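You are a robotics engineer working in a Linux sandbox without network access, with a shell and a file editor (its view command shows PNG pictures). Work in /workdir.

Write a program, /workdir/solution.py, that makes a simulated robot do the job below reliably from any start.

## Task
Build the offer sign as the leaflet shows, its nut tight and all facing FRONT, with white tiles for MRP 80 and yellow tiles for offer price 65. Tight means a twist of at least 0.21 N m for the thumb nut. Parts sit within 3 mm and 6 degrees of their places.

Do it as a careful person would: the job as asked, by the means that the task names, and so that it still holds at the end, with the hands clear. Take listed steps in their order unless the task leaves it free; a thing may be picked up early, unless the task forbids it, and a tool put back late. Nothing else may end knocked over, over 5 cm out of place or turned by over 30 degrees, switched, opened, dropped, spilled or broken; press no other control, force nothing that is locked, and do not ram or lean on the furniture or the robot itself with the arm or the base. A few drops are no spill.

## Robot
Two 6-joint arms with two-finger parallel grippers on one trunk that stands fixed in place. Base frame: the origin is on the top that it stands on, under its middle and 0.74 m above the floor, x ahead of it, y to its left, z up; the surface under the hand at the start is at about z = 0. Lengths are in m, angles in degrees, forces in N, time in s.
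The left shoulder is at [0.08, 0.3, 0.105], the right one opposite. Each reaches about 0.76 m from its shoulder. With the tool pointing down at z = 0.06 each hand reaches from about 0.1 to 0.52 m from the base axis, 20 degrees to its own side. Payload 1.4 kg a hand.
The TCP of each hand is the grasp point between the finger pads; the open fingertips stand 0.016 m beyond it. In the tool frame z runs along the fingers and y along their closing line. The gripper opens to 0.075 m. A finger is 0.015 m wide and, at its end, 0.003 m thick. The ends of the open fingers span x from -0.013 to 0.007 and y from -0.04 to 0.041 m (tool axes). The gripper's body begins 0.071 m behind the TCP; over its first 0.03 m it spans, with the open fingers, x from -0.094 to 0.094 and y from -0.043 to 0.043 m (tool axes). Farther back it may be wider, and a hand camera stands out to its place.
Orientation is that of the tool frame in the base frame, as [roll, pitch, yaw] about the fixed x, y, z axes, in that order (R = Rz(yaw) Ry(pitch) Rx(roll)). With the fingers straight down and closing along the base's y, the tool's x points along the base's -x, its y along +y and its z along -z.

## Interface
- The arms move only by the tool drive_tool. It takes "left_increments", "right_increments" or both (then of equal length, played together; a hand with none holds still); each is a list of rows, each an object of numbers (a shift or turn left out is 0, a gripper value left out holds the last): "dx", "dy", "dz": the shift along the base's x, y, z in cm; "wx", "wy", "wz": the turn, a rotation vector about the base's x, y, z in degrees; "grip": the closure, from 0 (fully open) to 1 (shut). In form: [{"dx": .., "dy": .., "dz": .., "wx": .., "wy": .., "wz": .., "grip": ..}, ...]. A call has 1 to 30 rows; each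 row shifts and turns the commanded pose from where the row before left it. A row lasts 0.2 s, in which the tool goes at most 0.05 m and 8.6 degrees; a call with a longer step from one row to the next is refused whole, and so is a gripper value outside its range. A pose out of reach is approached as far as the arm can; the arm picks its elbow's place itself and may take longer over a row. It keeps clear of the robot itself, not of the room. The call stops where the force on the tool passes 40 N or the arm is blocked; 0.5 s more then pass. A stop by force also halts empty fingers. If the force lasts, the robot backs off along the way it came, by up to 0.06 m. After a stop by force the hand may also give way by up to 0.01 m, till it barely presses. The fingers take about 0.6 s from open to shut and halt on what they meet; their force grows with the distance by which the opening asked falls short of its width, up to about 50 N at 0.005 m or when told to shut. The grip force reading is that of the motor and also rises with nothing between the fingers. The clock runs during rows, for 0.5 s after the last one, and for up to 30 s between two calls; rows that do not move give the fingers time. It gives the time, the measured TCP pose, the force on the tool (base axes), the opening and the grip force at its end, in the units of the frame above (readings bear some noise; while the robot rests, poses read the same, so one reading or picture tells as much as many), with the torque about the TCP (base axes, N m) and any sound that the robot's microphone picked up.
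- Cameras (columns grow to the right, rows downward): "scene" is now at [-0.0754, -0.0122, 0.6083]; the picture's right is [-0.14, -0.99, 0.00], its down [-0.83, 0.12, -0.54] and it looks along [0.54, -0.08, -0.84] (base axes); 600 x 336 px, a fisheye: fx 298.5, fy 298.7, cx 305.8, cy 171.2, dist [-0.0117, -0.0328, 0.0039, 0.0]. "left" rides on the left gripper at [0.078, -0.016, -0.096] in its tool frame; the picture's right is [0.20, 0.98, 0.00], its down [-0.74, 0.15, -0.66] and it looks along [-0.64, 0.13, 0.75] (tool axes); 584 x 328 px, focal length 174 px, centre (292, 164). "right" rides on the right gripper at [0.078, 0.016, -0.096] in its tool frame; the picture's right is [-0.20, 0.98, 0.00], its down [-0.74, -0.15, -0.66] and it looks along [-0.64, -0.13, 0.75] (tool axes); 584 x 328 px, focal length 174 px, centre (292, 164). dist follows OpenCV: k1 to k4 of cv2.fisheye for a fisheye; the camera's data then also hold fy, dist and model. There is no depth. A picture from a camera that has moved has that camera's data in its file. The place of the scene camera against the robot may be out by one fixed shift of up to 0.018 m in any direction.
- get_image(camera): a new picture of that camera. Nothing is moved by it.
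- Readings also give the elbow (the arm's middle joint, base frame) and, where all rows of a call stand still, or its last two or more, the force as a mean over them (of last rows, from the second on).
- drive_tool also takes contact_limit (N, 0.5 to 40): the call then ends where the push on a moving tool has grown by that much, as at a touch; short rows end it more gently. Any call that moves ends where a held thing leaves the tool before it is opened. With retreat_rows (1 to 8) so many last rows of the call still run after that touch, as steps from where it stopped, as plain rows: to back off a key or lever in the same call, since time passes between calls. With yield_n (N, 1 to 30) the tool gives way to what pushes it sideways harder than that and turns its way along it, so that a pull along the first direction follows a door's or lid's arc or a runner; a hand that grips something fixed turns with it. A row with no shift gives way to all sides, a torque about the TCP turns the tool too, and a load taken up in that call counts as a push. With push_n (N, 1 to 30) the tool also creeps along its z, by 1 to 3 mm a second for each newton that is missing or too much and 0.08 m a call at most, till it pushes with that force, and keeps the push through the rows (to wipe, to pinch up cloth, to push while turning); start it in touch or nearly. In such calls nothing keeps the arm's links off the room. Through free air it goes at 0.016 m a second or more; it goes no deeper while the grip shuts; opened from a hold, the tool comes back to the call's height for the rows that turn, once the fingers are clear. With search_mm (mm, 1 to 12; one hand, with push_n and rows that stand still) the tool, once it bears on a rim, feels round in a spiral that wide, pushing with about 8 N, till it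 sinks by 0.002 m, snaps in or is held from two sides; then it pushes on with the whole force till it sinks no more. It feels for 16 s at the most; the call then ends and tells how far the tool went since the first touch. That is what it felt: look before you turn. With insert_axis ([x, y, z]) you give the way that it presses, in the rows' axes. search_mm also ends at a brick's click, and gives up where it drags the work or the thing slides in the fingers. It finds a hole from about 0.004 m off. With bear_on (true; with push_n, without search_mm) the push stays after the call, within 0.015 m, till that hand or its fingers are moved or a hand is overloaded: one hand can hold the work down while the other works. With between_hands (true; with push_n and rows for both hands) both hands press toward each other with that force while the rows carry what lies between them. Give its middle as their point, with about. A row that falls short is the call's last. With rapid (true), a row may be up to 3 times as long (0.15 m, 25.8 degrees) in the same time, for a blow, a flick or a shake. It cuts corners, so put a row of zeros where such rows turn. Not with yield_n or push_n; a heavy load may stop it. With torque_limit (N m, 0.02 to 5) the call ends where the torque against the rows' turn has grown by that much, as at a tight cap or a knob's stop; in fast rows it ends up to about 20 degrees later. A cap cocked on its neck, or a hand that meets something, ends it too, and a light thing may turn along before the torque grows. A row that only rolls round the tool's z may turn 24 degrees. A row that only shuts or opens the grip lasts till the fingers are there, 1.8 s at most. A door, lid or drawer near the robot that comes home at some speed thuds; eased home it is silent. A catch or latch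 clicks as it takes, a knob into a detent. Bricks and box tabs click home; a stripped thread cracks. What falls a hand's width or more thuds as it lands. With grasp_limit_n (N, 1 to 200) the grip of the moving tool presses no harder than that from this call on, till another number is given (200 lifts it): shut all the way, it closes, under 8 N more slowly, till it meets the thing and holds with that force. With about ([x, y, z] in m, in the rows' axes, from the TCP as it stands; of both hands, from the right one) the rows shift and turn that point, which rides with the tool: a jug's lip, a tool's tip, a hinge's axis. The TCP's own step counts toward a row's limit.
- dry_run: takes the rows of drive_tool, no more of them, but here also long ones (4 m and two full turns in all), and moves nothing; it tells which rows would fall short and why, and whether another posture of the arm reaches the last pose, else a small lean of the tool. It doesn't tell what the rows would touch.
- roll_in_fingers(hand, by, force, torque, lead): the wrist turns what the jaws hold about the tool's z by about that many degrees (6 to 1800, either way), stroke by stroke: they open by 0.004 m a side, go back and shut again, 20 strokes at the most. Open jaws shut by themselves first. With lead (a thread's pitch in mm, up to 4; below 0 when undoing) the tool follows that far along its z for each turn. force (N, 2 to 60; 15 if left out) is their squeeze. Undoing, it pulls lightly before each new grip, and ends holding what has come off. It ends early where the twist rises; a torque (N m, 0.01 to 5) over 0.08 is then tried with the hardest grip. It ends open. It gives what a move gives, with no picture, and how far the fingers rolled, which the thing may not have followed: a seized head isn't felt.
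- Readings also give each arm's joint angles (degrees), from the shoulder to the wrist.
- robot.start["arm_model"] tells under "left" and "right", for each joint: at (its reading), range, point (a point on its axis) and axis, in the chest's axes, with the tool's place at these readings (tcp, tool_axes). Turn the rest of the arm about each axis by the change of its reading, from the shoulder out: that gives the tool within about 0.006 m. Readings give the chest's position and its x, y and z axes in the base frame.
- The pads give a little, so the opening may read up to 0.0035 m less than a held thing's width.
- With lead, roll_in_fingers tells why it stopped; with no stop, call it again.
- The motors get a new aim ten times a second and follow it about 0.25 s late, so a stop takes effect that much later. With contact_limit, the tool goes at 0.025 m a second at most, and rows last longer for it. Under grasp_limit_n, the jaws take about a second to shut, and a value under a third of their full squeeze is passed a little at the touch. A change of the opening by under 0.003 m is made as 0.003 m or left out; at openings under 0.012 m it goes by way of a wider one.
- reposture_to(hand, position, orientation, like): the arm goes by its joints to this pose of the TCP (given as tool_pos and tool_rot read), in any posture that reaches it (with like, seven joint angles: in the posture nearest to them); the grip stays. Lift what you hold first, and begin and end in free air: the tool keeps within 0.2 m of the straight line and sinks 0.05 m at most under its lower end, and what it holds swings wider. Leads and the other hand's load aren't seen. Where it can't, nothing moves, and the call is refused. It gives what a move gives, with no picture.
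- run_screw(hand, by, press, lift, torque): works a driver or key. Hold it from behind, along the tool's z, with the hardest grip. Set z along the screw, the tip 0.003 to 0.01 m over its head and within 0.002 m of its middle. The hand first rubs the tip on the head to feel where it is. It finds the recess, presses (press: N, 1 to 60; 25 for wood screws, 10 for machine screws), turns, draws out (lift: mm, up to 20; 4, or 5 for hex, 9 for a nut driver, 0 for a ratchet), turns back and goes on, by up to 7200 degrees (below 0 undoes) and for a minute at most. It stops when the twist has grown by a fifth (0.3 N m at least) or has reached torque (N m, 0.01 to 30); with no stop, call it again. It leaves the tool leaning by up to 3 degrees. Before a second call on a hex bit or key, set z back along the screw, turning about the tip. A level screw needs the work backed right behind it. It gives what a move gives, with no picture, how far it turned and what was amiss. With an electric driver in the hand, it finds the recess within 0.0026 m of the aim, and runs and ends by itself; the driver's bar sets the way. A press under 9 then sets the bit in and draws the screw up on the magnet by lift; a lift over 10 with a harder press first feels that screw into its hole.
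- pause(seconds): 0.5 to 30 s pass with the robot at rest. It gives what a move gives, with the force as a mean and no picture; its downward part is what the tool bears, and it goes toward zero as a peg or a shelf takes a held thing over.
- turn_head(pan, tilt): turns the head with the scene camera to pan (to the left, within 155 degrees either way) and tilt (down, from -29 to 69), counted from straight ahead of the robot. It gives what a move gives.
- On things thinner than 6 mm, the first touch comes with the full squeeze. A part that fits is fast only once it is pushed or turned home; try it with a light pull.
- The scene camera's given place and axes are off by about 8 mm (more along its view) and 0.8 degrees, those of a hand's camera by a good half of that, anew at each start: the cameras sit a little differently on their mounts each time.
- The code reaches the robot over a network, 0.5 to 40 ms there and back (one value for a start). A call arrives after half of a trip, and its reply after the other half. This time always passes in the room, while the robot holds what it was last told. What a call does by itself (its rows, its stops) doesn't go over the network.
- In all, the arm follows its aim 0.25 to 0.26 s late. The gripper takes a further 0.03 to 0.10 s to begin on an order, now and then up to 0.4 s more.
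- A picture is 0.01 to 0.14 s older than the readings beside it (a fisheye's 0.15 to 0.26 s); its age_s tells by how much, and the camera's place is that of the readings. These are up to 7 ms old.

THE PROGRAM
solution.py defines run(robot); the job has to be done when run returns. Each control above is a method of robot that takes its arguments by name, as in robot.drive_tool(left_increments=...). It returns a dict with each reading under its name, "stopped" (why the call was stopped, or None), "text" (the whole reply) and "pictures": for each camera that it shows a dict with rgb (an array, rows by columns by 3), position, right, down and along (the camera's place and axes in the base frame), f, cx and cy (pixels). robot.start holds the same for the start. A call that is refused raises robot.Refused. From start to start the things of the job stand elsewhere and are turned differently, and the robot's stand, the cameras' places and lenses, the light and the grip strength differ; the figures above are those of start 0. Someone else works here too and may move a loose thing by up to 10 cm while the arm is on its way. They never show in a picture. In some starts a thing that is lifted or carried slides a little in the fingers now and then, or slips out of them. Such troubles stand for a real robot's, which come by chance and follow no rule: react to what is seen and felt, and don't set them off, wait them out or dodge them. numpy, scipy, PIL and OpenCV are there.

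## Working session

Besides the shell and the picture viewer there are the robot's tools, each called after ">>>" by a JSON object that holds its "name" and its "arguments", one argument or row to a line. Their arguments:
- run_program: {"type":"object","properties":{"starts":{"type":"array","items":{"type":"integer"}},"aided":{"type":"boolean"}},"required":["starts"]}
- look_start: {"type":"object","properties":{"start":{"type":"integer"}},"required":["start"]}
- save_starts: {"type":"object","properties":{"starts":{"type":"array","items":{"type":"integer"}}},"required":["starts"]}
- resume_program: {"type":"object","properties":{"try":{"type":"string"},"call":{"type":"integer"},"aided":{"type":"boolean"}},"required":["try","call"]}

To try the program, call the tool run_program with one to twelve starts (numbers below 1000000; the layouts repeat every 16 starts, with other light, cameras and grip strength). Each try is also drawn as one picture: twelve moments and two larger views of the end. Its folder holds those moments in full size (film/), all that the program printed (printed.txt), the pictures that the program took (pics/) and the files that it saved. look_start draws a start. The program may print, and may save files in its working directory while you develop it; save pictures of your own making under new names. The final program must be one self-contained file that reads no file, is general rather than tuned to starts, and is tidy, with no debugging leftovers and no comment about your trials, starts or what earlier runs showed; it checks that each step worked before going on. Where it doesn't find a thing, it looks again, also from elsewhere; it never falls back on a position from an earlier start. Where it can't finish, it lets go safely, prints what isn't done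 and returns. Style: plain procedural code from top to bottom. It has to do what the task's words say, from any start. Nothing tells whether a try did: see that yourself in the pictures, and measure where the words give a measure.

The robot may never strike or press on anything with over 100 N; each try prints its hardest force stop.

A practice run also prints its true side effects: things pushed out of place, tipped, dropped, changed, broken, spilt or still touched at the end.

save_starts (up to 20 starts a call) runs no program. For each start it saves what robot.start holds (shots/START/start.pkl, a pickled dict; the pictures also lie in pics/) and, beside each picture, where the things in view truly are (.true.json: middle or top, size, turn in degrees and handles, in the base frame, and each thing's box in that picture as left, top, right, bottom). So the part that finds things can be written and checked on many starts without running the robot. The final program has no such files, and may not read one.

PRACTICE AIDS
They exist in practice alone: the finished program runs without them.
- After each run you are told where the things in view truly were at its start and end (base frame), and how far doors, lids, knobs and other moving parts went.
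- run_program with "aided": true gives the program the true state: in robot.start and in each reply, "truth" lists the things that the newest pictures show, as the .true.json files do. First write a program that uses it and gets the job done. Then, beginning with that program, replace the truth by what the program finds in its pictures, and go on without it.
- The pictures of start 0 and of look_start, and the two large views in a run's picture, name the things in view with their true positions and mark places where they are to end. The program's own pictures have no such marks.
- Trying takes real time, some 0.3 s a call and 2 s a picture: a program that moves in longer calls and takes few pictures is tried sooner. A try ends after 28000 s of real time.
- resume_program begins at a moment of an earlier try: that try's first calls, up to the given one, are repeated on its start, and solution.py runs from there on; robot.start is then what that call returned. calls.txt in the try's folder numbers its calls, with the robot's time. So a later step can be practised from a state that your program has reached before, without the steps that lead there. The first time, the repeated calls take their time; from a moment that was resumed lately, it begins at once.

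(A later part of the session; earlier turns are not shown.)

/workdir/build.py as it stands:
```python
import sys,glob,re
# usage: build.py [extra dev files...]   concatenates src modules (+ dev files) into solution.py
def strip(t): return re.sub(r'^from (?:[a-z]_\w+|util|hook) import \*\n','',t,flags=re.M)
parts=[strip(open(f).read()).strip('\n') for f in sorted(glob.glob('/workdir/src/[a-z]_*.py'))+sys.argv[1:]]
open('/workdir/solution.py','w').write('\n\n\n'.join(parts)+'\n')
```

```bash
cd /workdir && cat src/l_hold.py src/m_site.py
```

```text
from k_seek import *
# ---------------------------------------------------------------- taking hold of parts
# A hold is the tool's pose in the part's frame. The pads lie on upright faces, and the tool may lean along them.
# Holds in one row of a table differ only by a spin that leaves a round part as it is.

RIMS = {"table": 0.0, "foot": ROD_TOP, "rail": RAIL_HEIGHT, "rack": RACK_TOP, "stand": STAND_TOP}


def hold_table(kind, width, opening, spots, most_lean, turns, spins=1):
    """The holds of a kind of part, but for those in which the hand would touch the part or what it stands on."""
    solids, finger = MODELS[kind].solids, FINGER_SKIN + [0, opening / 2, 0]
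    top, holds, dislikes, hovers = max(body.corners[:, 2].max() for body in solids), [], [], []
    for x, z in spots:
        for lean in np.arange(-most_lean, most_lean + 1, 7) * DEG:
            hold = shift(x, 0, z) @ turn(1, lean) @ DOWN
            points = apply(hold, np.vstack([finger, HAND_SKINS["left"]]))
            if depth_in(solids, points).max() < -0.006 and points[:, 2].min() > 0.001:
                for yaw in np.arange(turns) / turns * 2 * np.pi:
                    holds.append(turn(2, yaw + np.arange(spins) / spins * 2 * np.pi) @ hold)
                    dislikes.append(0.5 * abs(lean) + 3 * abs(x))
                    hovers.append(max(top + 0.028 - z, 0.04) + 0.02)
    return SimpleNamespace(width=width, opening=opening, holds=np.array(holds), dislike=np.array(dislikes),
                           hover=np.array(hovers))


HOLDS = {
    "foot": hold_table("foot", 0.008, 0.04, [(0, 0.106)], 28, 24),
    "column": hold_table("column", 0.026, 0.052, [(0, 0.045), (0, 0.058)], 35, 1, 16),
    "rail": hold_table("rail", 0.028, 0.052, [(0, 0.0225)], 35, 2),
    "nut": hold_table("nut", 0.031, 0.055, [(0, 0.0195)], 21, 1, 16),
    "white": hold_table("white", 0.012, 0.034, [(0, 0.044), (0, 0.053)], 42, 2),
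    "header": hold_table("header", 0.008, 0.04, [(x, z) for x in (0, -0.05) for z in (0.095, 0.108, 0.12)], 42, 2),
}
HOLDS["yellow"] = HOLDS["white"]


def station(s, parent, place):
    """A place for a part on a parent: its pose, and how far it has to go straight up from there to be free."""
    return SimpleNamespace(pose=pose_of(s, parent) @ place, draw=max(RIMS[parent] - place[2, 3], 0) + 0.004)


def station_of(s, name):
    return station(s, s.things[name].parent, s.things[name].pose)


def joint_margin(q):
    """1 is plenty of room in all joints, 0 none."""
    return np.minimum(joint_room(q) / (6 * DEG) + 0.1, 1)


def clear_margin(s, hand, name, end, holds, hovers, bodies):
    """The hand's clearance as it comes down open, shuts and lifts; 1 is plenty, 0 none."""
    kind, tools = HOLDS[s.things[name].kind], end.pose @ holds
    heights = np.array([0 * hovers, 0.3 * hovers, 0.6 * hovers, hovers])
    q = within_reach(s, hand, raised(tools, heights))
    coming = arm_room(s, hand, q, kind.opening, bodies + [(name, end.pose, s.things[name].model.solids)])
    q = within_reach(s, hand, raised(tools, np.array([[0], [0.5], [1]]) * (end.draw + 0.012)))
    return (np.minimum(coming.min(0) - 0.002, arm_room(s, hand, q, kind.width, bodies).min(0)) - 0.001) / 0.007


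def best_carry(s, name, start, goal, least=0.0):
    """The hand and the holds at both ends that leave most margin; None if none leaves `least`."""
    kind, ends, best = HOLDS[s.things[name].kind], (start, goal), None
    bodies = obstacles(s, HANDS, [name] + riders_of(s, name))
    for hand in HANDS:
        q = np.array([[motor_angles(s, hand, raised(end.pose @ kind.holds, height)) for height in (0, end.draw)] for end in ends])
        margins, unchecked = joint_margin(q).min(1), np.ones(q[:, 0].shape[:-1], bool)
        dislike = kind.dislike[:, None] + np.nan_to_num(np.abs(q[:, 0, ..., 4:]) @ [0.15, 0.06])
        dislike += sum(np.linalg.norm((end.pose - BASE[hand])[:2, 3]) for end in ends)
        while True:
            worth = np.where(margins > least, margins - dislike, -np.inf)
            rows = np.argsort(-worth.max(-1).min(0))[:5]
            spins = np.argsort(-worth[:, rows], axis=-1)[..., :3]
            row, (first, last), top = rows[0], spins[:, 0, 0], worth[:, rows[0]].max(-1).min()
            if top <= (best.worth if best else -np.inf):
                break
            if not unchecked[[0, 1], row, [first, last]].any():
                best = SimpleNamespace(worth=top, margin=margins[[0, 1], row, [first, last]].min(), hand=hand,
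                                       hold=kind.holds[row, first], last_hold=kind.holds[row, last], hover=kind.hover[row])
                break
            for k, end in enumerate(ends):
                at = np.repeat(rows, spins.shape[-1]), spins[k].ravel()
                room = clear_margin(s, hand, name, end, kind.holds[at], kind.hover[at[0]], bodies)
                margins[k][at], unchecked[k][at] = np.minimum(margins[k][at], room), False
    return best


def look_before_grasp(s, hand, name):
    pic = look(s, hand)
    if pic.doubtful and look(s, "scene").moved:
        raise Setback("something has been moved")
    if not fits_well(pic.fits[name]) and not fits_well(look(s, hand).fits[name]):
        if parent_of(s, name) == "table" and name in LOOSE and not riders_of(s, name):
            forget(s, name)
        raise Setback(f"the {name} doesn't show where it was")


def approach(s, name, hand, hold, hover):
    """Brings the open fingers round a part."""
    def tool(height):
        return raised(pose_of(s, name) @ hold, height)

    park(s, OTHER[hand])
    travel(s, hand, within_reach(s, hand, tool(hover)), opening=HOLDS[s.things[name].kind].opening)
    for height in (0.014, 0.002):
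        look_before_grasp(s, hand, name)
        line_to(s, hand, tool(height), pace=0.6, rest=2)
    if settle(s, hand, tool(0), np.eye(4), spread_of(1.2, 0.9, 1, 1.5, 2, 1.5)) > 3:
        raise Setback(f"the fingers don't get round the {name}")


def grasp(s, name, hand, force=200):
    kind = HOLDS[s.things[name].kind]
    set_opening(s, hand, 0, grasp_limit_n=force)
    if abs(s.arms[hand].width + 0.001 - kind.width) > 0.003:
        note("missed", hand, s)
        set_opening(s, hand, kind.opening)
        loosen(s, name, spread_of(4, 4, 1, 2, 2, 5))
        raise Setback(f"the fingers didn't close on the {name}")


def allow_for_slide(s, name, distance, angle):
    """A held part may have slid along the pads by so many millimetres and degrees."""
    loosen(s, name, spread_of(distance, 0.1 * distance, distance, 0.1 * angle, angle, 0.1 * angle), inverse(s.things[name].pose))


def pick(s, name, carry):
    """Takes a part and lifts it free. The pads centre it between them and lay its faces along them."""
    hand, start = carry.hand, station_of(s, name)
    note("PICK", name, hand, carry.margin, carry.hold @ DOWN)
    approach(s, name, hand, carry.hold, carry.hover)
    grasp(s, name, hand)
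    offset = to_twist(inverse(pose_of(s, hand)) @ pose_of(s, name) @ carry.hold) * [1, 0, 1, 0, 1, 0]
    enter(s, name, hand, from_twist(offset) @ inverse(carry.last_hold), np.zeros(6), s.things[name].kind)
    loosen(s, name, spread_of(1.5, 0.3, 1.5, 0.4, 1.5, 0.4), carry.last_hold)
    line_to(s, hand, raised(pose_of(s, hand), start.draw + 0.02), pace=0.4, rest=2)
    note("lifted", hand, s)


def move_part(s, name, pose, **options):
    """Takes a held part along a straight line to the pose."""
    thing = s.things[name]
    line_to(s, thing.parent, pose @ inverse(thing.pose), thing.pose[:3, 3], **options)


def carry_to(s, name, pose):
    thing = s.things[name]
    travel(s, thing.parent, within_reach(s, thing.parent, pose @ inverse(thing.pose), thing.pose[:3, 3]), pace=0.7)


def let_go(s, name, parent, place, spread):
    """Opens the hand, enters the part at its place and draws the hand up from it."""
    thing = s.things[name]
    hand, top = thing.parent, max(body.corners[:, 2].max() for body in thing.model.solids)
    relax(s, hand)
    set_opening(s, hand, HOLDS[thing.kind].opening)
    enter(s, name, parent, place, spread, thing.kind)
    tool = pose_of(s, hand)
    line_to(s, hand, raised(tool, max(pose_of(s, name)[2, 3] + top + 0.035 - tool[2, 3], 0.04)), pace=0.6, rest=2)


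def set_down(s, name, spot):
    """Stands a held part on the table."""
    hand = parent_of(s, name)
    carry_to(s, name, raised(spot, 0.025))
    allow_for_slide(s, name, 2, 3)
    look(s, hand)
    move_part(s, name, raised(spot, -0.003), pace=0.25, rest=3)
    let_go(s, name, "table", on_table(pose_of(s, name)), spread_of(3, 3, 0.1, 0.05, 0.05, 2 * (name not in ROUND)))
    look(s, hand)
    note("set down", name, s)


def free_spots(s, name, keep_clear=()):
    """Poses on the table, in random order, with room all round the part."""
    x, y, yaw = s.random.uniform([0.1, -0.42, -np.pi], [0.52, 0.42, np.pi], (1500, 3)).T
    poses = shift(x, y, 0) @ turn(2, yaw)
    bodies = obstacles(s, HANDS, [name]) + list(keep_clear)
    room = clearance(s, bodies, apply(poses, PART_SKINS[s.things[name].kind][::2]), floor=1).min(-1)
    return poses[room > min(0.035, 0.7 * room.max())]


def set_aside(s, name, later, goal, keep_clear=()):
    """Moves a part to a free spot from which it can be carried to its goal, as things will stand `later`."""
    start, spots, best = station_of(s, name), free_spots(s, name, keep_clear), None
    way = sum(np.linalg.norm((spots - end.pose)[:, :2, 3], axis=1) for end in (start, goal))
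    for spot in spots[np.argsort(way)][:80]:
        between, least = station(s, "table", spot), best[0] if best else 0.1
        second = best_carry(later, name, between, goal, least)
        first = second and best_carry(s, name, start, between, least)
        if first:
            best = min(first.margin, second.margin), first, spot
            if best[0] > 0.8:
                break
    if best is None:
        raise Setback(f"there is no spot to set the {name} aside")
    pick(s, name, best[1])
    set_down(s, name, best[2])
from l_hold import *
# ---------------------------------------------------------------- where to build
# The arms reach over the rod only in a narrow ring. The foot is too heavy to carry, so it is slid there by its rod.

FOOT_LIFT = 12.0  # newtons of the foot's weight that the hand takes while it slides
STIFFNESS = np.array([80, 80, 80, 10, 10, 10])  # of the joints, N m a radian
STROKE = 75 * DEG  # the nut is turned from this far to one side to as far to the other


def foot_path(start, site):
    move, angle = (site - start)[:2, 3], wrap(yaw_of(site) - yaw_of(start))
    t = np.linspace(0, 1, int(max(np.linalg.norm(move) / 0.02, abs(angle) / (10 * DEG))) + 2)
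    return shift(t * move[0], t * move[1], 0) @ start @ turn(2, t * angle)


def swept(path):
    return [("path", pose, MODELS["foot"].solids[:1]) for pose in path]


def in_the_way(s, path):
    skins = {name: apply(pose_of(s, name), PART_SKINS[name]) for name in LOOSE[1:] if parent_of(s, name) == "table"}
    return [name for name, points in skins.items()
            if depth_in(MODELS["foot"].solids[:1], apply(inverse(path), points * [1, 1, 0] + 0.01 * Z)).max() > -0.012]


def as_built(s, site, steps):
    """A copy of the estimate with the foot at the site and the steps done."""
    things = {name: SimpleNamespace(**vars(thing)) for name, thing in s.things.items()}
    things["foot"].pose = site
    for name, parent, seat in steps:
        things[name].parent, things[name].pose = parent, seat
    return SimpleNamespace(**{**vars(s), "things": things})


def screwing_hand(site):
    return min(HANDS, key=lambda hand: np.linalg.norm((site - BASE[hand])[:2, 3]))


def screwing_poses(nut, angles):
    """Tool poses round the nut, at these angles from the arm's own plane."""
    outward = (nut - BASE[screwing_hand(nut)])[:2, 3]
    return shift(*nut[:3, 3] + 0.021 * Z) @ turn(2, np.arctan2(outward[1], outward[0]) + angles) @ DOWN


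def building_cost(s, site, steps, blocking, budget):
    """What speaks against building at the site: tight margins and extra moves; infinite beyond the budget."""
    t, cost = as_built(s, site, steps), 0.0
    for name, parent, seat in reversed(steps):
        goal, carry = station(t, parent, seat), None
        least = max(1 - np.sqrt(max(budget - cost, 0) / 2), 0.1)
        if name not in blocking:
            t.things[name] = s.things[name]
            carry = best_carry(t, name, station_of(t, name), goal, least)
        if carry is None and name in LOOSE:
            ends = [goal] if name in blocking else [goal, station_of(t, name)]
            carries = [best_carry(t, name, end, end, least) for end in ends]
            carry, cost = all(carries) and carries[0], cost + 0.5 * (name not in blocking)
        if not carry:
            return np.inf
        cost += 2 * (1 - carry.margin) ** 2 + 0.2 * (carry.margin - carry.worth)
        if name in blocking:
            del t.things[name]
    return cost


def choose_site(s, steps):
    """The pose of the foot at which the whole sign is built with least trouble."""
    start, count = pose_of(s, "foot"), 900
    bases = np.array([BASE[hand] for hand in HANDS])[s.random.integers(2, size=count)]
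    sites = bases @ turn(2, s.random.uniform(-1.9, 1.9, count)) @ shift(s.random.uniform(0.18, 0.3, count), 0, -bases[:, 2, 3])
    sites = np.concatenate([[start], sites @ turn(2, s.random.uniform(-np.pi, np.pi, count))])
    sign, fixed = as_built(s, np.eye(4), steps), obstacles(s, [], list(LOOSE))
    points = np.vstack([apply(pose_of(sign, name), PART_SKINS[name][::3]) for name in ("foot", "rail", "header")])
    rooms, options = clearance(s, fixed, apply(sites, points), floor=1).min(-1), []
    for k in np.flatnonzero(rooms > np.r_[0.005, np.full(count, 0.018)]):
        path = foot_path(start, sites[k])
        room = clearance(s, fixed, apply(path, PART_SKINS["foot"][::2]), floor=1).min(-1)
        strokes = screwing_poses(raised(sites[k], 0.127), np.array([-STROKE, 0, STROKE]))
        margin = joint_margin(motor_angles(s, screwing_hand(sites[k]), strokes)).min()
        if margin > 0 and room.min() > min(0.01, room[0] - 0.002):
            blocking = in_the_way(s, path) if k else []
            effort = (0.5 + 0.03 * len(path)) * (k > 0) + 0.6 * len(blocking) + (1 - margin) ** 2
            options.append((effort, k, blocking))
    best, best_cost = None, 9.0
    for effort, k, blocking in sorted(options):
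        cost = effort + building_cost(s, sites[k], steps, blocking, best_cost - effort - 1) if effort + 1.3 < best_cost else np.inf
        if cost < best_cost:
            best, best_cost = sites[k], cost
            note("site", k, best, effort, cost, blocking)
    if best is None:
        raise Setback("there is no place to build the sign")
    return best


def best_slide(s, path):
    """The hand and the row of the foot's holds with most margin all along the path; None if there is none."""
    kind, options = HOLDS["foot"], []
    bodies = obstacles(s, HANDS, ["foot"] + riders_of(s, "foot"))
    for hand in HANDS:
        q = motor_angles(s, hand, path[:, None] @ kind.holds[:, 0])
        margins = joint_margin(q).min(0)
        dislike = kind.dislike + np.nan_to_num(np.abs(q[..., 4:]) @ [0.3, 0.06]).max(0)
        dislike = dislike + np.linalg.norm((path - BASE[hand])[:, :2, 3], axis=1).max() * 2
        rows = np.argsort(dislike - margins)[:12]
        rooms = [clear_margin(s, hand, "foot", station(s, "table", pose), kind.holds[rows, 0], kind.hover[rows], bodies)
                 for pose in path[[0, len(path) // 2, -1]]]
        margins = np.minimum(margins[rows], np.min(rooms, 0))
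        options += [(margin - dislike[row], hand, row) for margin, row in zip(margins, rows) if margin > 0.3]
    return max(options)[1:] if options else None


def let_go_of_foot(s):
    let_go(s, "foot", "table", on_table(pose_of(s, "foot")), spread_of(4, 4, 0.1, 0.05, 0.05, 8))


def slide_foot(s, site):
    """Takes most of the foot's weight by its rod and slides it toward the site, as far as one hold allows."""
    path = foot_path(pose_of(s, "foot"), site)
    while best_slide(s, path) is None:
        if len(path) < 4:
            raise Setback("no hand can slide the foot")
        path = path[:len(path) * 2 // 3]
    hand, row = best_slide(s, path)
    note("SLIDE", hand, HOLDS["foot"].holds[row, 0] @ DOWN, path[-1])
    approach(s, "foot", hand, HOLDS["foot"].holds[row, 0], HOLDS["foot"].hover[row])
    grasp(s, "foot", hand)
    q = motor_angles(s, hand, foot_path(pose_of(s, "foot"), path[-1]) @ relative(s, hand, "foot")[0])
    lifts = [FOOT_LIFT * forward(hand, angles)[2, :3] @ joint_twists(hand, angles)[:3] / STIFFNESS for angles in q]
    aims = np.array(with_lead(s.arms[hand], q))
    hand_over(s, "foot", hand)
    drive(s, hand, [aims[0] + share * lifts[0] for share in (0.3, 0.6, 0.8)] + list(aims + lifts), pace=0.25, rest=3)
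    note("slid", hand, s, inverse(path[-1]) @ pose_of(s, "foot"))
    drive(s, hand, [s.arms[hand].aim - share * lifts[-1] for share in (0.3, 0.6, 1)], pace=0.25)
    let_go_of_foot(s)
    look(s, hand)
    note("foot", "foot", s)


def place_foot(s, steps):
    """Chooses where to build, clears the way and slides the foot there."""
    site = choose_site(s, steps)
    for _ in range(4):
        if not differs(pose_of(s, "foot"), site, 0.012, 5 * DEG):
            s.site = pose_of(s, "foot")
            return
        path = foot_path(pose_of(s, "foot"), site)
        for k, (name, parent, seat) in enumerate(steps):
            if name in in_the_way(s, path):
                later = as_built(s, site, steps[:k])
                set_aside(s, name, later, station(later, parent, seat), swept(path))
                locate(s, *LOOSE)
        slide_foot(s, site)
        locate(s, *LOOSE)
    raise Setback("the foot stays short of its place")
```

```bash
cd /workdir && cat src/n_build.py; cat dev/util.py dev/s1.py dev/vw.py dev/lg.py dev/tr.py
```

```text
from m_site import *
# ---------------------------------------------------------------- fitting a part into its seat

RAIL_SEAT = FOOT_TOP + COLUMN_HEIGHT
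NUT_SEAT = RAIL_SEAT + RAIL_HEIGHT
THREAD_START = 0.127  # where the nut comes to rest on the rod before it is turned
SLOT_FLOOR = 0.018
LINED_UP = {"rail": spread_of(0.35, 0.35, 1.2, 1.2, 1.2, 0.6), "header": spread_of(0.4, 0.4, 1.2, 1.2, 0.4, 0.15),
            "column": spread_of(0.35, 0.35, 1.2, 1.2, 1.2, 20), "nut": spread_of(0.35, 0.35, 1.2, 1.2, 1.2, 20),
            "white": spread_of(0.4, 0.4, 1.2, 1.2, 1.2, 1), "yellow": spread_of(0.4, 0.4, 1.2, 1.2, 1.2, 1)}


def tips_of(name):
    """The points of a part that have to enter."""
    return np.outer((-LEG_X, LEG_X) if name == "header" else (0,), X)


def heights_over(s, name, pose):
    return apply(inverse(pose) @ pose_of(s, name), tips_of(name))[:, 2]


def shoulder_way(s, name):
    """Twist of a held part, in its own frame, for a turn of the shoulder."""
    thing = s.things[name]
    return adjoint(inverse(thing.pose)) @ joint_twists(thing.parent, s.arms[thing.parent].q)[:, 1]


def post_observer(s, name, mouth, depth):
    """Brings the other hand's camera to where it sees the part and its seat across the holding hand's view."""
    hand = parent_of(s, name)
    along = (mouth - pose_of(s, hand + " camera"))[:3, 3]
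    along /= np.linalg.norm(along)
    points = PART_SKINS[s.things[name].kind]
    spots = np.vstack([apply(pose_of(s, name), points[::len(points) // 12 + 1]), apply(mouth, np.repeat(tips_of(name), 6, 0))])
    coming = [(label, raised(pose, height), solids) for label, pose, solids in hand_bodies(s, hand)
              for height in (0.05, -depth / 2, -depth - 0.015)]

    def across(sight):
        return np.linalg.norm(np.cross(sight, along), axis=1) * np.hypot(sight[:, 0], sight[:, 1])

    return go_to_view(s, [OTHER[hand]], spots, across, coming)


def see_in_hand(s, name, cameras):
    """Makes out how a part sits in the fingers, in which it may have slid."""
    for distance, angle in ((2, 3), (6, 10)):
        allow_for_slide(s, name, distance, angle)
        fits = [look(s, camera).fits[name] for camera in cameras]
        if fits_well(fits[-1]) and fits[-1].share > 0.65:
            return
    if not any(fits_well(fit) for fit in fits):
        raise Setback(f"the {name} can't be made out in the fingers")


def line_up(s, name, parent, mouth, cameras):
    """Sets the part just over the mouth, where a dip of the shoulder alone takes it in."""
    thing = s.things[name]

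    def goal():
        way = shoulder_way(s, name)
        lowest = (way[2] + np.cross(way[3:], tips_of(name))[:, 2]).max()
        return pose_of(s, parent) @ mouth @ from_twist(0.003 * way / lowest)

    move_part(s, name, raised(goal(), 0.002), pace=0.5, rest=2)
    for attempt in range(4):
        settle(s, thing.parent, goal(), thing.pose, LINED_UP[thing.kind])
        allow_for_slide(s, name, 0.3, 0.3)
        for camera in cameras:
            look(s, camera)
        off = to_twist(inverse(goal()) @ pose_of(s, name))
        note("lined", name, off, s)
        if attempt and (np.abs(off) < 1.3 * LINED_UP[thing.kind]).all():
            return
    settle(s, thing.parent, goal(), thing.pose, LINED_UP[thing.kind])


def dip(s, name, mouth, depth):
    """Lowers a part by the shoulder alone: while the other joints stick, it keeps its line."""
    hand = parent_of(s, name)
    arm, sink = s.arms[hand], -(heights_over(s, name, mouth).mean() + depth) / shoulder_way(s, name)[2]
    shoulder = np.eye(6)[1] * (sink + arm.sticks[1, 1] - arm.sticks[:, 1].mean())
    drive(s, hand, [arm.q + arm.sticks.mean(0) + share * shoulder for share in (0.4, 0.6, 0.8, 1)], rest=3)
    note("dip", hand, inverse(mouth) @ pose_of(s, name), s)


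def lower(s, name, mouth, depth):
    """Lets a part that has entered down to its seat; tells whether it got there."""
    for _ in range(10):
        height = heights_over(s, name, mouth).mean()
        aim = max(height - (0.008 if height > -0.012 else 0.03), -depth - 0.002)
        move_part(s, name, raised(mouth, aim), pace=0.3, rest=3)
        now = heights_over(s, name, mouth)
        note("lower", parent_of(s, name), aim * 1e3, inverse(mouth) @ pose_of(s, name), s)
        if now.max() < -depth + 0.0015:
            return True
        if height - now.mean() < 0.3 * (height - aim):
            return now.max() < -depth + 0.003
    return False


def insert(s, name, parent, seat):
    """Takes a held part into its seat and lets go of it."""
    hand, depth = parent_of(s, name), RIMS[parent] - seat[2, 3]
    mouth = raised(seat, depth)
    park(s, OTHER[hand])
    carry_to(s, name, raised(pose_of(s, parent) @ mouth, 0.018))
    cameras = [hand]
    see_in_hand(s, name, cameras)
    for attempt in range(3):
        observer = post_observer(s, name, pose_of(s, parent) @ mouth, depth)
        cameras = [hand] + [observer] * bool(observer)
        see_in_hand(s, name, cameras[1:] or cameras)
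        line_up(s, name, parent, mouth, cameras)
        checkpoint(s, f"{name[-3:].strip()}{attempt}".replace(" ", ""))
        dip(s, name, pose_of(s, parent) @ mouth, 0.0055)
        allow_for_slide(s, name, 1.5, 1.5)
        look(s, cameras[-1])
        if heights_over(s, name, pose_of(s, parent) @ mouth).max() < -0.002 and lower(s, name, pose_of(s, parent) @ mouth, depth):
            break
        note("NOT IN", name, heights_over(s, name, pose_of(s, parent) @ mouth) * 1e3)
        move_part(s, name, raised(pose_of(s, name), 0.012 - heights_over(s, name, pose_of(s, parent) @ mouth).min()), pace=0.3)
    else:
        raise Setback(f"the {name} doesn't go in")
    let_go(s, name, parent, seat, spread_of(0.5, 0.5, 2, 1.5, 0.7, 1.5 * (name not in ROUND)))
    loosen(s, "foot", spread_of(0.5, 0.5, 0, 0, 0, 0.4))
    for camera in cameras[::-1]:
        look(s, camera)
    note("placed", name, inverse(seat) @ s.things[name].pose, s)


def is_seated(s, name, parent, seat):
    if parent_of(s, name) != parent:
        return False
    off = to_twist(inverse(seat) @ s.things[name].pose)
    return (np.abs(off) < spread_of(2.5, 2.5, 2.2, 5, 3, 360 if name in ROUND else 2)).all()


def mount(s, steps):
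    """Does the first of the steps: fetches the part and seats it."""
    name, parent, seat = steps[0]
    if parent_of(s, name) not in HANDS:
        locate(s, "foot", name)
        if parent_of(s, "rail") != "foot" and (s.site is None or differs(pose_of(s, "foot"), s.site, 0.015, 6 * DEG)):
            locate(s, *LOOSE)
            if not s.rail_checked:
                check_rail_front(s)
                park(s, *HANDS)
            place_foot(s, steps)
        if name == "rail" and not s.rail_checked:
            check_rail_front(s)
        if name in LOOSE and not best_carry(s, name, station_of(s, name), station(s, parent, seat), 0.15):
            set_aside(s, name, s, station(s, parent, seat))
        carry = best_carry(s, name, station_of(s, name), station(s, parent, seat))
        if carry is None:
            raise Setback(f"no hand can take the {name} to its seat")
        pick(s, name, carry)
    insert(s, name, parent, seat)
    if not is_seated(s, name, parent, seat):
        raise Setback(f"the {name} doesn't sit right")


# ---------------------------------------------------------------- the nut

NUT_PITCH = 0.00125
SNUG, TIGHT = 0.22, 0.52  # readings of the twist; about 0.1 N m of them is the wrist's own friction


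def turn_nut(s, hand, height, angles, force, limit):
    """One stroke through the angles, till the twist reaches the limit; gives the angle turned and the last twist."""
    def way(start, end):
        nut = shift(*pose_of(s, "nut")[:2, 3], height)
        return within_reach(s, hand, screwing_poses(nut, np.linspace(start, end, int(abs(end - start) / (6 * DEG)) + 2)[1:]))

    arm = s.arms[hand]
    follow_freely(s, hand, way(-arm.q[5], angles[0]))
    grasp(s, "nut", hand, force)
    for start, end in zip(angles, angles[1:]):
        follow(s, hand, way(start, end), rest=2)
        twist = abs(s.reading[hand + "_ft_torque"][2])
        if twist > limit:
            break
    note("stroke", hand, end / DEG, twist, s)
    relax(s, hand)
    set_opening(s, hand, 0.046)
    return angles[0] - end, twist


def tighten_nut(s):
    """Runs the nut down in a light grip, then draws it tight in the hardest one."""
    nut = pose_of(s, "nut")
    hand, height = screwing_hand(nut), nut[2, 3]
    approach(s, "nut", hand, inverse(nut) @ screwing_poses(nut, STROKE), 0.04)
    for _ in range(22):
        angle, twist = turn_nut(s, hand, height, np.linspace(STROKE, -STROKE, 4), 20, SNUG)
        height = max(height - NUT_PITCH * angle / (2 * np.pi), NUT_SEAT)
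        if twist > SNUG:
            break
    for _ in range(3):
        if turn_nut(s, hand, height, np.arange(40, -41, -4) * DEG, 200, TIGHT)[1] > TIGHT:
            break
    else:
        raise Setback("the nut doesn't get tight")
    enter(s, "nut", "foot", shift(0, 0, height), spread_of(0.2, 0.2, 2, 0.3, 0.3, 0))
    loosen(s, "foot", spread_of(1, 1, 0, 0, 0, 1))
    loosen(s, "rail", spread_of(0, 0, 0, 0, 0, 1.5))
    line_to(s, hand, raised(pose_of(s, hand), 0.035), pace=0.6, rest=2)
    look(s, hand)
    inspect(s, apply(pose_of(s, "nut"), PART_SKINS["nut"]), lambda sight: np.hypot(sight[:, 0], sight[:, 1]))
    note("nut", "nut", s.things["nut"].pose, s.things["rail"].pose, s)
    if s.things["nut"].pose[2, 3] > NUT_SEAT + 0.002:
        raise Setback("the nut has stopped short of the rail")


# ---------------------------------------------------------------- the job

PRICES = [("white", "8"), ("white", "0"), ("yellow", "6"), ("yellow", "5")]


def recover(s):
    """Frees both hands from whatever they are at; a carried part stays in the fingers."""
    for hand, arm in s.arms.items():
        if held_by(s, hand) == "foot":
            let_go_of_foot(s)
        if not held_by(s, hand) and arm.width < 0.033:
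            set_opening(s, hand, arm.width + 0.02)
        for _ in range(5):
            if arm_room(s, hand, arm.q, arm.width, obstacles(s, HANDS), load_of(s, hand)) < 0.008:
                line_to(s, hand, raised(pose_of(s, hand), 0.03), pace=0.4)


def persist(s, action, *arguments):
    """Does an action, and after a setback does it again."""
    for attempt in range(5):
        try:
            if attempt:
                recover(s)
            return action(s, *arguments)
        except (Setback, s.robot.Refused) as setback:
            print(f"Setback: {setback}")
            note("SETBACK", setback)
    raise Setback(f"{action.__name__} failed")


def build(s):
    rouse(s)
    persist(s, survey)
    tiles = persist(s, read_tiles, PRICES)
    steps = [("column", "foot", shift(0, 0, FOOT_TOP)), ("rail", "foot", shift(0, 0, RAIL_SEAT)),
             ("nut", "foot", shift(0, 0, THREAD_START))]
    steps += [(name, "rail", shift(x, 0, SLOT_FLOOR)) for name, x in zip(tiles, SLOT_X)]
    steps += [("header", "rail", shift(0, 0, SLOT_FLOOR))]
    for k, (name, _, _) in enumerate(steps):
        checkpoint(s, f"step{k}")
        persist(s, mount, steps[k:])
        if name == "nut":
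            persist(s, tighten_nut)
    park(s, *HANDS)


def run(robot):
    s = dev_state(robot)
    try:
        build(s)
    except Setback as setback:
        print(f"Not done: {setback}")
import sys,pickle,time,glob,re,os
from mont import mont
_src=[re.sub(r'^from (?:[a-z]_\w+) import \*\n','',open(f).read(),flags=re.M) for f in sorted(glob.glob('/workdir/src/[a-z]_*.py'))+['/workdir/dev/hook.py']]
for _f,_t in zip(sorted(glob.glob('/workdir/src/[a-z]_*.py'))+['/workdir/dev/hook.py'],_src): exec(compile(('\n' if 'a_math' not in _f and 'hook' not in _f else '')+_t,_f,'exec'))
def overlay(pic,fits,scale=2):
    im=cv2.resize(pic.rgb.astype(np.uint8),None,fx=scale,fy=scale,interpolation=cv2.INTER_CUBIC)
    for n,f in fits.items():
        if f is None: continue
        ok=fits_well(f)
        for p,g in zip(f.edges.pixel,f.found):
            p=(p+0.5)*scale-0.5
            cv2.circle(im,(int(p[0]*16),int(p[1]*16)),16,((0,255,255) if g else (0,0,255)) if ok else ((255,160,0) if g else (255,0,255)),-1,cv2.LINE_AA,4)
    return im
def folder(run):
    run=str(run); a,_,b=run.partition('/')
    return sorted(glob.glob(f'/workdir/runs/{int(a):03d}_start{b or "*"}'))[0]
def load(run):
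    f=open(folder(run)+'/log.pkl','rb'); L=[]
    while True:
        try: L.append(pickle.load(f))
        except (EOFError,pickle.UnpicklingError): return L
def picture(item):
    (c,p),=item['reply']['pictures'].items(); return c,{**p,'rgb':cv2.imdecode(p['rgb'],1)}
def state(item): return thaw(item['state'])
def ck(run,label): return thaw(pickle.load(open(folder(run)+f'/ck_{label}.pkl','rb'))[0])
from util import *
os.environ['V']='1'
print({k:v.holds.shape for k,v in HOLDS.items()})
steps=[("column", "foot", shift(0, 0, FOOT_TOP)), ("rail", "foot", shift(0, 0, RAIL_SEAT)),("nut", "foot", shift(0, 0, THREAD_START))]
steps += [(name, "rail", shift(x, 0, SLOT_FLOOR)) for name, x in zip(['tile 2','tile 0','tile 4','tile 3'], SLOT_X)]+[("header", "rail", shift(0, 0, SLOT_FLOOR))]
for k in map(int,sys.argv[1].split(',')):
    run=('18/%d' if k<4 else '19/%d')%(k+16)
    L=load(run); it=[i for i in L if i['name']=='get_image'][0]; s=state(it); c,p=picture(it); TP={}
    for i in L: TP.update(truth_poses(i['reply'].get('truth')))
    os.environ['V']=''
    enter(s, "scene camera", "table", given_eye(p), spread_of(10, 10, 14, 0.8, 0.8, 0.8)); pic=prepare(s,c,p); find_missing(s,pic); fit_picture(s, pic, ("rack", "stand") + LOOSE); map_clutter(s,pic)
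    if 'column' not in s.things: enter(s,'column','table',TP['column'],np.zeros(6))
    if pose_of(s,'rail')[:2,0]@TP['rail'][:2,0]<0: turn_round(s,'rail')
    os.environ['V']='1' if len(sys.argv)>2 else ''; t0=time.time()
    try: site=choose_site(s,steps)
    except Setback as e: print(k,e,time.time()-t0); continue
    path=foot_path(pose_of(s,'foot'),site); out=f"{k}: foot {(to_twist(pose_of(s,'foot'))*U)[[0,1,5]].round()} site {(to_twist(site)*U)[[0,1,5]].round()} {time.time()-t0:.0f}s way {in_the_way(s,path)} slide {best_slide(s,path) and best_slide(s,path)[0]} |"
    for j,(name,parent,seat) in enumerate(steps):
        t=as_built(s,site,steps[:j]); c=best_carry(t,name,station_of(t,name),station(t,parent,seat))
        out+=f" {name[:3]}:"+(f"{c.hand[0]}{c.margin:.1f}/{np.degrees(np.arccos(-c.hold[2,2])):.0f}" if c else '-')
    print(out,flush=True)
from util import *
note=lambda *a:None
ims=[]
for spec in sys.argv[1].split('+'):
    run,ns=spec.split(':'); L={it['n']:it for it in load(run)}
    for n in map(int,ns.split(',')):
        while L[n]['name']!='get_image': n+=1
        it=L[n]; s=state(it); c,p=picture(it); pic=SimpleNamespace(rgb=p['rgb']); fits={}
        if c+' camera' in s.things and len(sys.argv)<3:
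            pic=prepare(s,c,p)
            if c in HANDS and s.arms[c].width>0.03 and not held_by(s,c): fit_fingers(s,pic,c)
            fits=fit_picture(s,pic); print(n,c,fitline(fits))
        im=overlay(pic,fits,2); cv2.putText(im,f'{run} {n}',(5,25),0,.8,(255,0,255),2); ims.append(im)
if len(ims)>1:
    W=876 if len(ims)<=4 else 584; cols=2 if len(ims)<=4 else 3
    ims=[cv2.resize(im,(W,W*328//584),interpolation=cv2.INTER_AREA) for im in ims]
    ims+=[0*ims[0]]*(-len(ims)%cols); ims=[np.vstack([np.hstack(ims[k:k+cols]) for k in range(0,len(ims),cols)])]
cv2.imwrite('/workdir/v/a.png',ims[0][...,::-1])
from util import *
L=load(sys.argv[1]); a,b=int(sys.argv[2]),int(sys.argv[3])
for it in L:
    if a<=it['n']<=b and it['name']!='get_image':
        r=it['reply']; A=it['args']; h=A.get('hand') or ('left' if 'left_increments' in A else 'right')
        rows=A.get(h+'_increments',[]); tot=np.array([[x.get(k,0) for k in('dx','dy','dz','wx','wy','wz')] for x in rows]).sum(0)*[10,10,10,1,1,1] if rows else ''
        ex=[l for l in r['text'].split('\n') if not l.startswith(('left_','right_','time_s','chest','head pan')) and 'joints allow' not in l]
        print(it['n'],h[0],len(rows),tot,'p',np.array(r[h+'_tool_pos'])*1e3,'q',backward(h,read_pose(r,h))/DEG,'F',np.array(r.get(h+'_mean force',r[h+'_wrist_force'])).round(1),r['stopped'] or '',' '.join(ex)[:int(sys.argv[4]) if len(sys.argv)>4 else 150])
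from util import *
L=load(sys.argv[1]); names=sys.argv[2].split(','); last={}
for it in L:
    tp=truth_poses(it['reply'].get('truth'))
    for n in names:
        if n in tp:
            v=np.r_[tp[n][:3,3]*1e3,yaw_of(tp[n])/DEG].round(1)
            if n not in last or np.abs(v-last[n]).max()>0.15: print(it['n'],it['name'],it['args'].get('camera',''),n,v); last[n]=v
```

```bash
cd /workdir/dev && (timeout 550 python s1.py 0,1,2,3,4,5,6,7 > /tmp/s1a.txt 2>&1 & timeout 550 python s1.py 8,9,10,11,12,13,14,15 > /tmp/s1b.txt 2>&1; wait); cat /tmp/s1a.txt /tmp/s1b.txt; cd .. && python build.py dev/hook.py
```

```text
{'foot': (216, 1, 4, 4), 'column': (22, 16, 4, 4), 'rail': (16, 1, 4, 4), 'nut': (7, 16, 4, 4), 'white': (52, 1, 4, 4), 'header': (94, 1, 4, 4), 'yellow': (52, 1, 4, 4)}
0: foot [ 269. -111.  -17.] site [211. -92. -69.] 7s way [] slide right | col:l1.0/35 rai:r1.0/7 nut:r1.0/7 til:r1.0/14 til:r1.0/21 til:r1.0/21 til:r0.4/7 hea:l1.0/21
1: foot [ 320.  -74. -108.] site [ 233.  -58. -121.] 2s way [] slide right | col:r1.0/35 rai:r1.0/7 nut:r1.0/7 til:r1.0/14 til:r1.0/14 til:r1.0/7 til:r1.0/7 hea:l0.8/42
2: foot [ 156. -110.  173.] site [ 127.  -19. -100.] 4s way [] slide right | col:r1.0/35 rai:r1.0/7 nut:l1.0/7 til:r1.0/14 til:r1.0/14 til:r1.0/7 til:r0.9/7 hea:l1.0/21
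3: foot [ 159. -116. -155.] site [ 312. -138.  -48.] 12s way ['rail'] slide right | col:l1.0/35 rai:r0.2/0 nut:r0.4/0 til:r0.7/14 til:l0.3/42 til:r1.0/21 til:r0.8/14 hea:l1.0/42
4: foot [ 244. -131.  134.] site [ 156.  -57. -129.] 4s way [] slide right | col:l1.0/35 rai:- nut:r1.0/7 til:r1.0/14 til:r0.8/7 til:r1.0/7 til:r1.0/14 hea:l0.9/35
5: foot [355. -67. 175.] site [ 195.  -48. -105.] 3s way ['rail'] slide right | col:r1.0/35 rai:- nut:r0.5/7 til:r1.0/14 til:r1.0/14 til:r1.0/7 til:r1.0/14 hea:l0.9/28
6: foot [ 281.   12. -172.] site [ 127.  -19. -100.] 3s way ['rail'] slide right | col:l1.0/35 rai:r0.5/7 nut:l1.0/7 til:l0.3/35 til:r0.5/7 til:r1.0/7 til:r0.9/7 hea:l1.0/21
7: foot [185.  49.  91.] site [ 155.   43. -107.] 4s way [] slide left | col:l1.0/35 rai:- nut:l1.0/7 til:l0.3/35 til:l1.0/14 til:r0.9/7 til:r1.0/7 hea:l1.0/28
{'foot': (216, 1, 4, 4), 'column': (22, 16, 4, 4), 'rail': (16, 1, 4, 4), 'nut': (7, 16, 4, 4), 'white': (52, 1, 4, 4), 'header': (94, 1, 4, 4), 'yellow': (52, 1, 4, 4)}
8: foot [281.  -9.   2.] site [156. -48. -61.] 3s way [] slide right | col:l1.0/35 rai:- nut:l0.8/7 til:r1.0/14 til:r1.0/21 til:r1.0/14 til:r1.0/28 hea:l0.9/21
9: foot [426.  -3. 178.] site [ 233.  -58. -121.] 2s way ['nut'] slide right | col:r1.0/35 rai:r1.0/7 nut:- til:r0.9/14 til:r1.0/14 til:r1.0/7 til:r1.0/7 hea:l0.8/42
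10 there is no place to build the sign 65.42656946182251
11: foot [ 307. -142.   81.] site [ 322. -188.   35.] 2s way ['rail'] slide right | col:r1.0/21 rai:r1.0/7 nut:r1.0/7 til:r1.0/7 til:r0.7/7 til:r1.0/14 til:r1.0/14 hea:r1.0/28
12: foot [219.  61. 141.] site [ 156.  -57. -129.] 1s way [] slide left | col:r1.0/35 rai:r1.0/7 nut:r1.0/7 til:r1.0/14 til:r1.0/14 til:r1.0/7 til:r1.0/14 hea:l0.9/35
13: foot [213.  17. -59.] site [213.  17. -59.] 1s way [] slide left | col:l1.0/35 rai:r1.0/14 nut:l1.0/7 til:r1.0/21 til:r0.8/42 til:r1.0/21 til:r1.0/14 hea:l1.0/21
14: foot [ 349. -186.   14.] site [ 321. -164.    2.] 1s way [] slide right | col:r1.0/35 rai:- nut:r1.0/7 til:r1.0/7 til:r1.0/7 til:r1.0/14 til:r1.0/14 hea:r1.0/42
15: foot [ 283. -171.  -78.] site [ 231. -123.  -90.] 5s way [] slide right | col:r1.0/35 rai:r1.0/7 nut:r1.0/14 til:r0.4/7 til:r1.0/14 til:r1.0/14 til:r1.0/28 hea:l1.0/35
```

>>> {"name": "run_program", "arguments": {
  "starts": [13,1,12],
  "aided": true
}}

```text
start 13: the program ran to its end; ended at 117 s after 62 calls; force stops 0; side effects: sign column is still touched; picture: runs/020_start13/film.png
truly, at the start (base frame, m): sign foot middle [0.21, 0.008, 0.068], turned -59.0 degrees; sign column middle [0.455, 0.366, 0.035], turned -69.0 degrees; price rail middle [0.485, -0.129, 0.017], turned -92.0 degrees; zero tile middle [0.29, -0.14, 0.037], turned -90.0 degrees; eight tile middle [0.29, -0.24, 0.037], turned -90.0 degrees; five tile middle [0.36, -0.14, 0.037], turned -90.0 degrees; six tile middle [0.36, -0.19, 0.037], turned -90.0 degrees; header board middle [0.385, 0.275, 0.071], turned 0.0 degrees; thumb nut middle [0.399, 0.13, 0.008], turned 32.0 degrees; seven tile middle [0.36, -0.24, 0.037], turned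 -90.0 degrees; three tile middle [0.29, -0.19, 0.037], turned -90.0 degrees; rose soap carton middle [0.421, 0.51, 0.043], turned -93.0 degrees; moth ball carton middle [0.343, 0.51, 0.037], turned -89.0 degrees; oats carton middle [0.395, -0.525, 0.02], turned -87.0 degrees; flush block carton middle [0.499, 0.51, 0.035], turned -88.0 degrees; air freshener carton middle [0.265, 0.51, 0.039], turned -86.0 degrees
truly, at the end (base frame, m): sign foot middle [0.21, 0.008, 0.068], turned -59.0 degrees; sign column middle [0.211, 0.008, 0.188], turned -127.0 degrees; price rail middle [0.485, -0.129, 0.017], turned -92.0 degrees; zero tile middle [0.29, -0.14, 0.037], turned -90.0 degrees; eight tile middle [0.29, -0.24, 0.037], turned -90.0 degrees; five tile middle [0.36, -0.14, 0.037], turned -90.0 degrees; six tile middle [0.36, -0.19, 0.037], turned -90.0 degrees; header board middle [0.385, 0.275, 0.071], turned 0.0 degrees; thumb nut middle [0.399, 0.13, 0.008], turned 32.0 degrees; three tile middle [0.29, -0.19, 0.037], turned -90.0 degrees; seven tile middle [0.36, -0.24, 0.037], turned -90.0 degrees; salt carton middle [0.295, -0.525, 0.018], turned -94.0 degrees; shoe polish carton middle [0.195, -0.525, 0.015], turned -85.0 degrees; leaflet middle [0.672, 0.021, 0.133], turned -92.0 degrees; oats carton middle [0.395, -0.525, 0.02], turned -87.0 degrees
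truly, parts that move: brown carton left wall turns from 90 (shut) to 0 (open) degrees: 2 at the start, 2 to 2 on the way, 2 at the end; brown carton left top flap turns from 90 (shut) to 0 (open) degrees: 0 at the start, 0 to 0 on the way, 0 at the end
Setback: the column can't be made out in the fingers
Setback: the column can't be made out in the fingers
Setback: the column can't be made out in the fingers
Setback: the column can't be made out in the fingers
Setback: the column can't be made out in the fingers
Not done: mount failed

start 1: the program ran to its end; ended at 345 s after 201 calls; force stops 0; side effects: sign column is still touched; picture: runs/020_start1/film.png
truly, at the start (base frame, m): sign foot middle [0.305, -0.068, 0.068], turned -108.0 degrees; sign column middle [0.139, 0.004, 0.035], turned -60.0 degrees; price rail middle [0.415, -0.065, 0.017], turned -89.0 degrees; zero tile middle [0.24, -0.24, 0.037], turned -90.0 degrees; eight tile middle [0.24, -0.34, 0.037], turned -90.0 degrees; five tile middle [0.31, -0.24, 0.037], turned -90.0 degrees; six tile middle [0.31, -0.29, 0.037], turned -90.0 degrees; header board middle [0.335, 0.175, 0.071], turned 0.0 degrees; thumb nut middle [0.187, 0.066, 0.008], turned 92.0 degrees; seven tile middle [0.31, -0.34, 0.037], turned -90.0 degrees; rose soap carton middle [0.371, 0.41, 0.043], turned -93.0 degrees; flush block carton middle [0.449, 0.41, 0.035], turned -88.0 degrees; three tile middle [0.24, -0.29, 0.037], turned -90.0 degrees; moth ball carton middle [0.293, 0.41, 0.037], turned -89.0 degrees; rose soap carton middle [0.371, 0.505, 0.043], turned -88.0 degrees; flush block carton middle [0.449, 0.505, 0.035], turned -92.0 degrees
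truly, at the end (base frame, m): sign foot middle [0.157, -0.054, 0.068], turned -71.0 degrees; sign column middle [0.155, -0.045, 0.188], turned -63.0 degrees; price rail middle [0.432, -0.005, 0.017], turned -89.0 degrees; zero tile middle [0.24, -0.24, 0.037], turned -90.0 degrees; eight tile middle [0.24, -0.34, 0.037], turned -90.0 degrees; five tile middle [0.31, -0.24, 0.037], turned -90.0 degrees; six tile middle [0.31, -0.29, 0.037], turned -90.0 degrees; header board middle [0.335, 0.175, 0.071], turned 0.0 degrees; thumb nut middle [0.187, 0.066, 0.008], turned 92.0 degrees; three tile middle [0.24, -0.29, 0.037], turned -90.0 degrees; seven tile middle [0.31, -0.34, 0.037], turned -90.0 degrees; leaflet middle [0.588, -0.087, 0.133], turned -80.0 degrees
Setback: the rail's lettering can't be made out
Setback: the foot stays short of its place
Setback: the foot stays short of its place
Setback: the column can't be made out in the fingers
Setback: the column can't be made out in the fingers
Not done: mount failed

start 12: the program ran to its end; ended at 296 s after 168 calls; force stops 0; side effects: none; picture: runs/020_start12/film.png
truly, at the start (base frame, m): sign foot middle [0.21, 0.082, 0.068], turned 142.0 degrees; sign column middle [0.265, -0.113, 0.035], turned -36.0 degrees; price rail middle [0.464, -0.178, 0.017], turned 110.0 degrees; zero tile middle [0.29, -0.19, 0.037], turned -90.0 degrees; eight tile middle [0.29, -0.29, 0.037], turned -90.0 degrees; five tile middle [0.36, -0.19, 0.037], turned -90.0 degrees; six tile middle [0.36, -0.24, 0.037], turned -90.0 degrees; header board middle [0.385, 0.222, 0.071], turned 0.0 degrees; thumb nut middle [0.367, 0.073, 0.008], turned -118.0 degrees; seven tile middle [0.36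, -0.29, 0.037], turned -90.0 degrees; three tile middle [0.29, -0.24, 0.037], turned -90.0 degrees; rose soap carton middle [0.421, 0.46, 0.043], turned -93.0 degrees; moth ball carton middle [0.343, 0.46, 0.037], turned -89.0 degrees; flush block carton middle [0.499, 0.46, 0.035], turned -88.0 degrees; air freshener carton middle [0.265, 0.46, 0.039], turned -86.0 degrees; rose soap carton middle [0.421, 0.555, 0.043], turned -88.0 degrees
truly, at the end (base frame, m): sign foot middle [0.148, -0.093, 0.068], turned -128.0 degrees; sign column middle [0.265, -0.113, 0.035], turned -36.0 degrees; price rail middle [0.464, -0.178, 0.017], turned 110.0 degrees; zero tile middle [0.29, -0.19, 0.037], turned -90.0 degrees; eight tile middle [0.29, -0.29, 0.037], turned -90.0 degrees; five tile middle [0.36, -0.19, 0.037], turned -90.0 degrees; six tile middle [0.36, -0.24, 0.037], turned -90.0 degrees; header board middle [0.385, 0.222, 0.071], turned 0.0 degrees; thumb nut middle [0.367, 0.073, 0.008], turned -118.0 degrees; three tile middle [0.29, -0.24, 0.037], turned -90.0 degrees; seven tile middle [0.36, -0.29, 0.037], turned -90.0 degrees; moth ball carton middle [0.343, 0.46, 0.037], turned -89.0 degrees; air freshener carton middle [0.265, 0.46, 0.039], turned -86.0 degrees; rose soap carton middle [0.421, 0.46, 0.043], turned -93.0 degrees; moth ball carton middle [0.343, 0.555, 0.037], turned -93.0 degrees; air freshener carton middle [0.265, 0.555, 0.039], turned -89.0 degrees
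truly, parts that move: brown carton left top flap turns from 90 (shut) to 0 (open) degrees: 0 at the start, 0 to 0 on the way, 0 at the end
Setback: the foot stays short of its place
Setback: the foot stays short of its place
Setback: the column doesn't show where it was
Setback: the column doesn't show where it was
Setback: the column doesn't show where it was
Not done: mount failed
```

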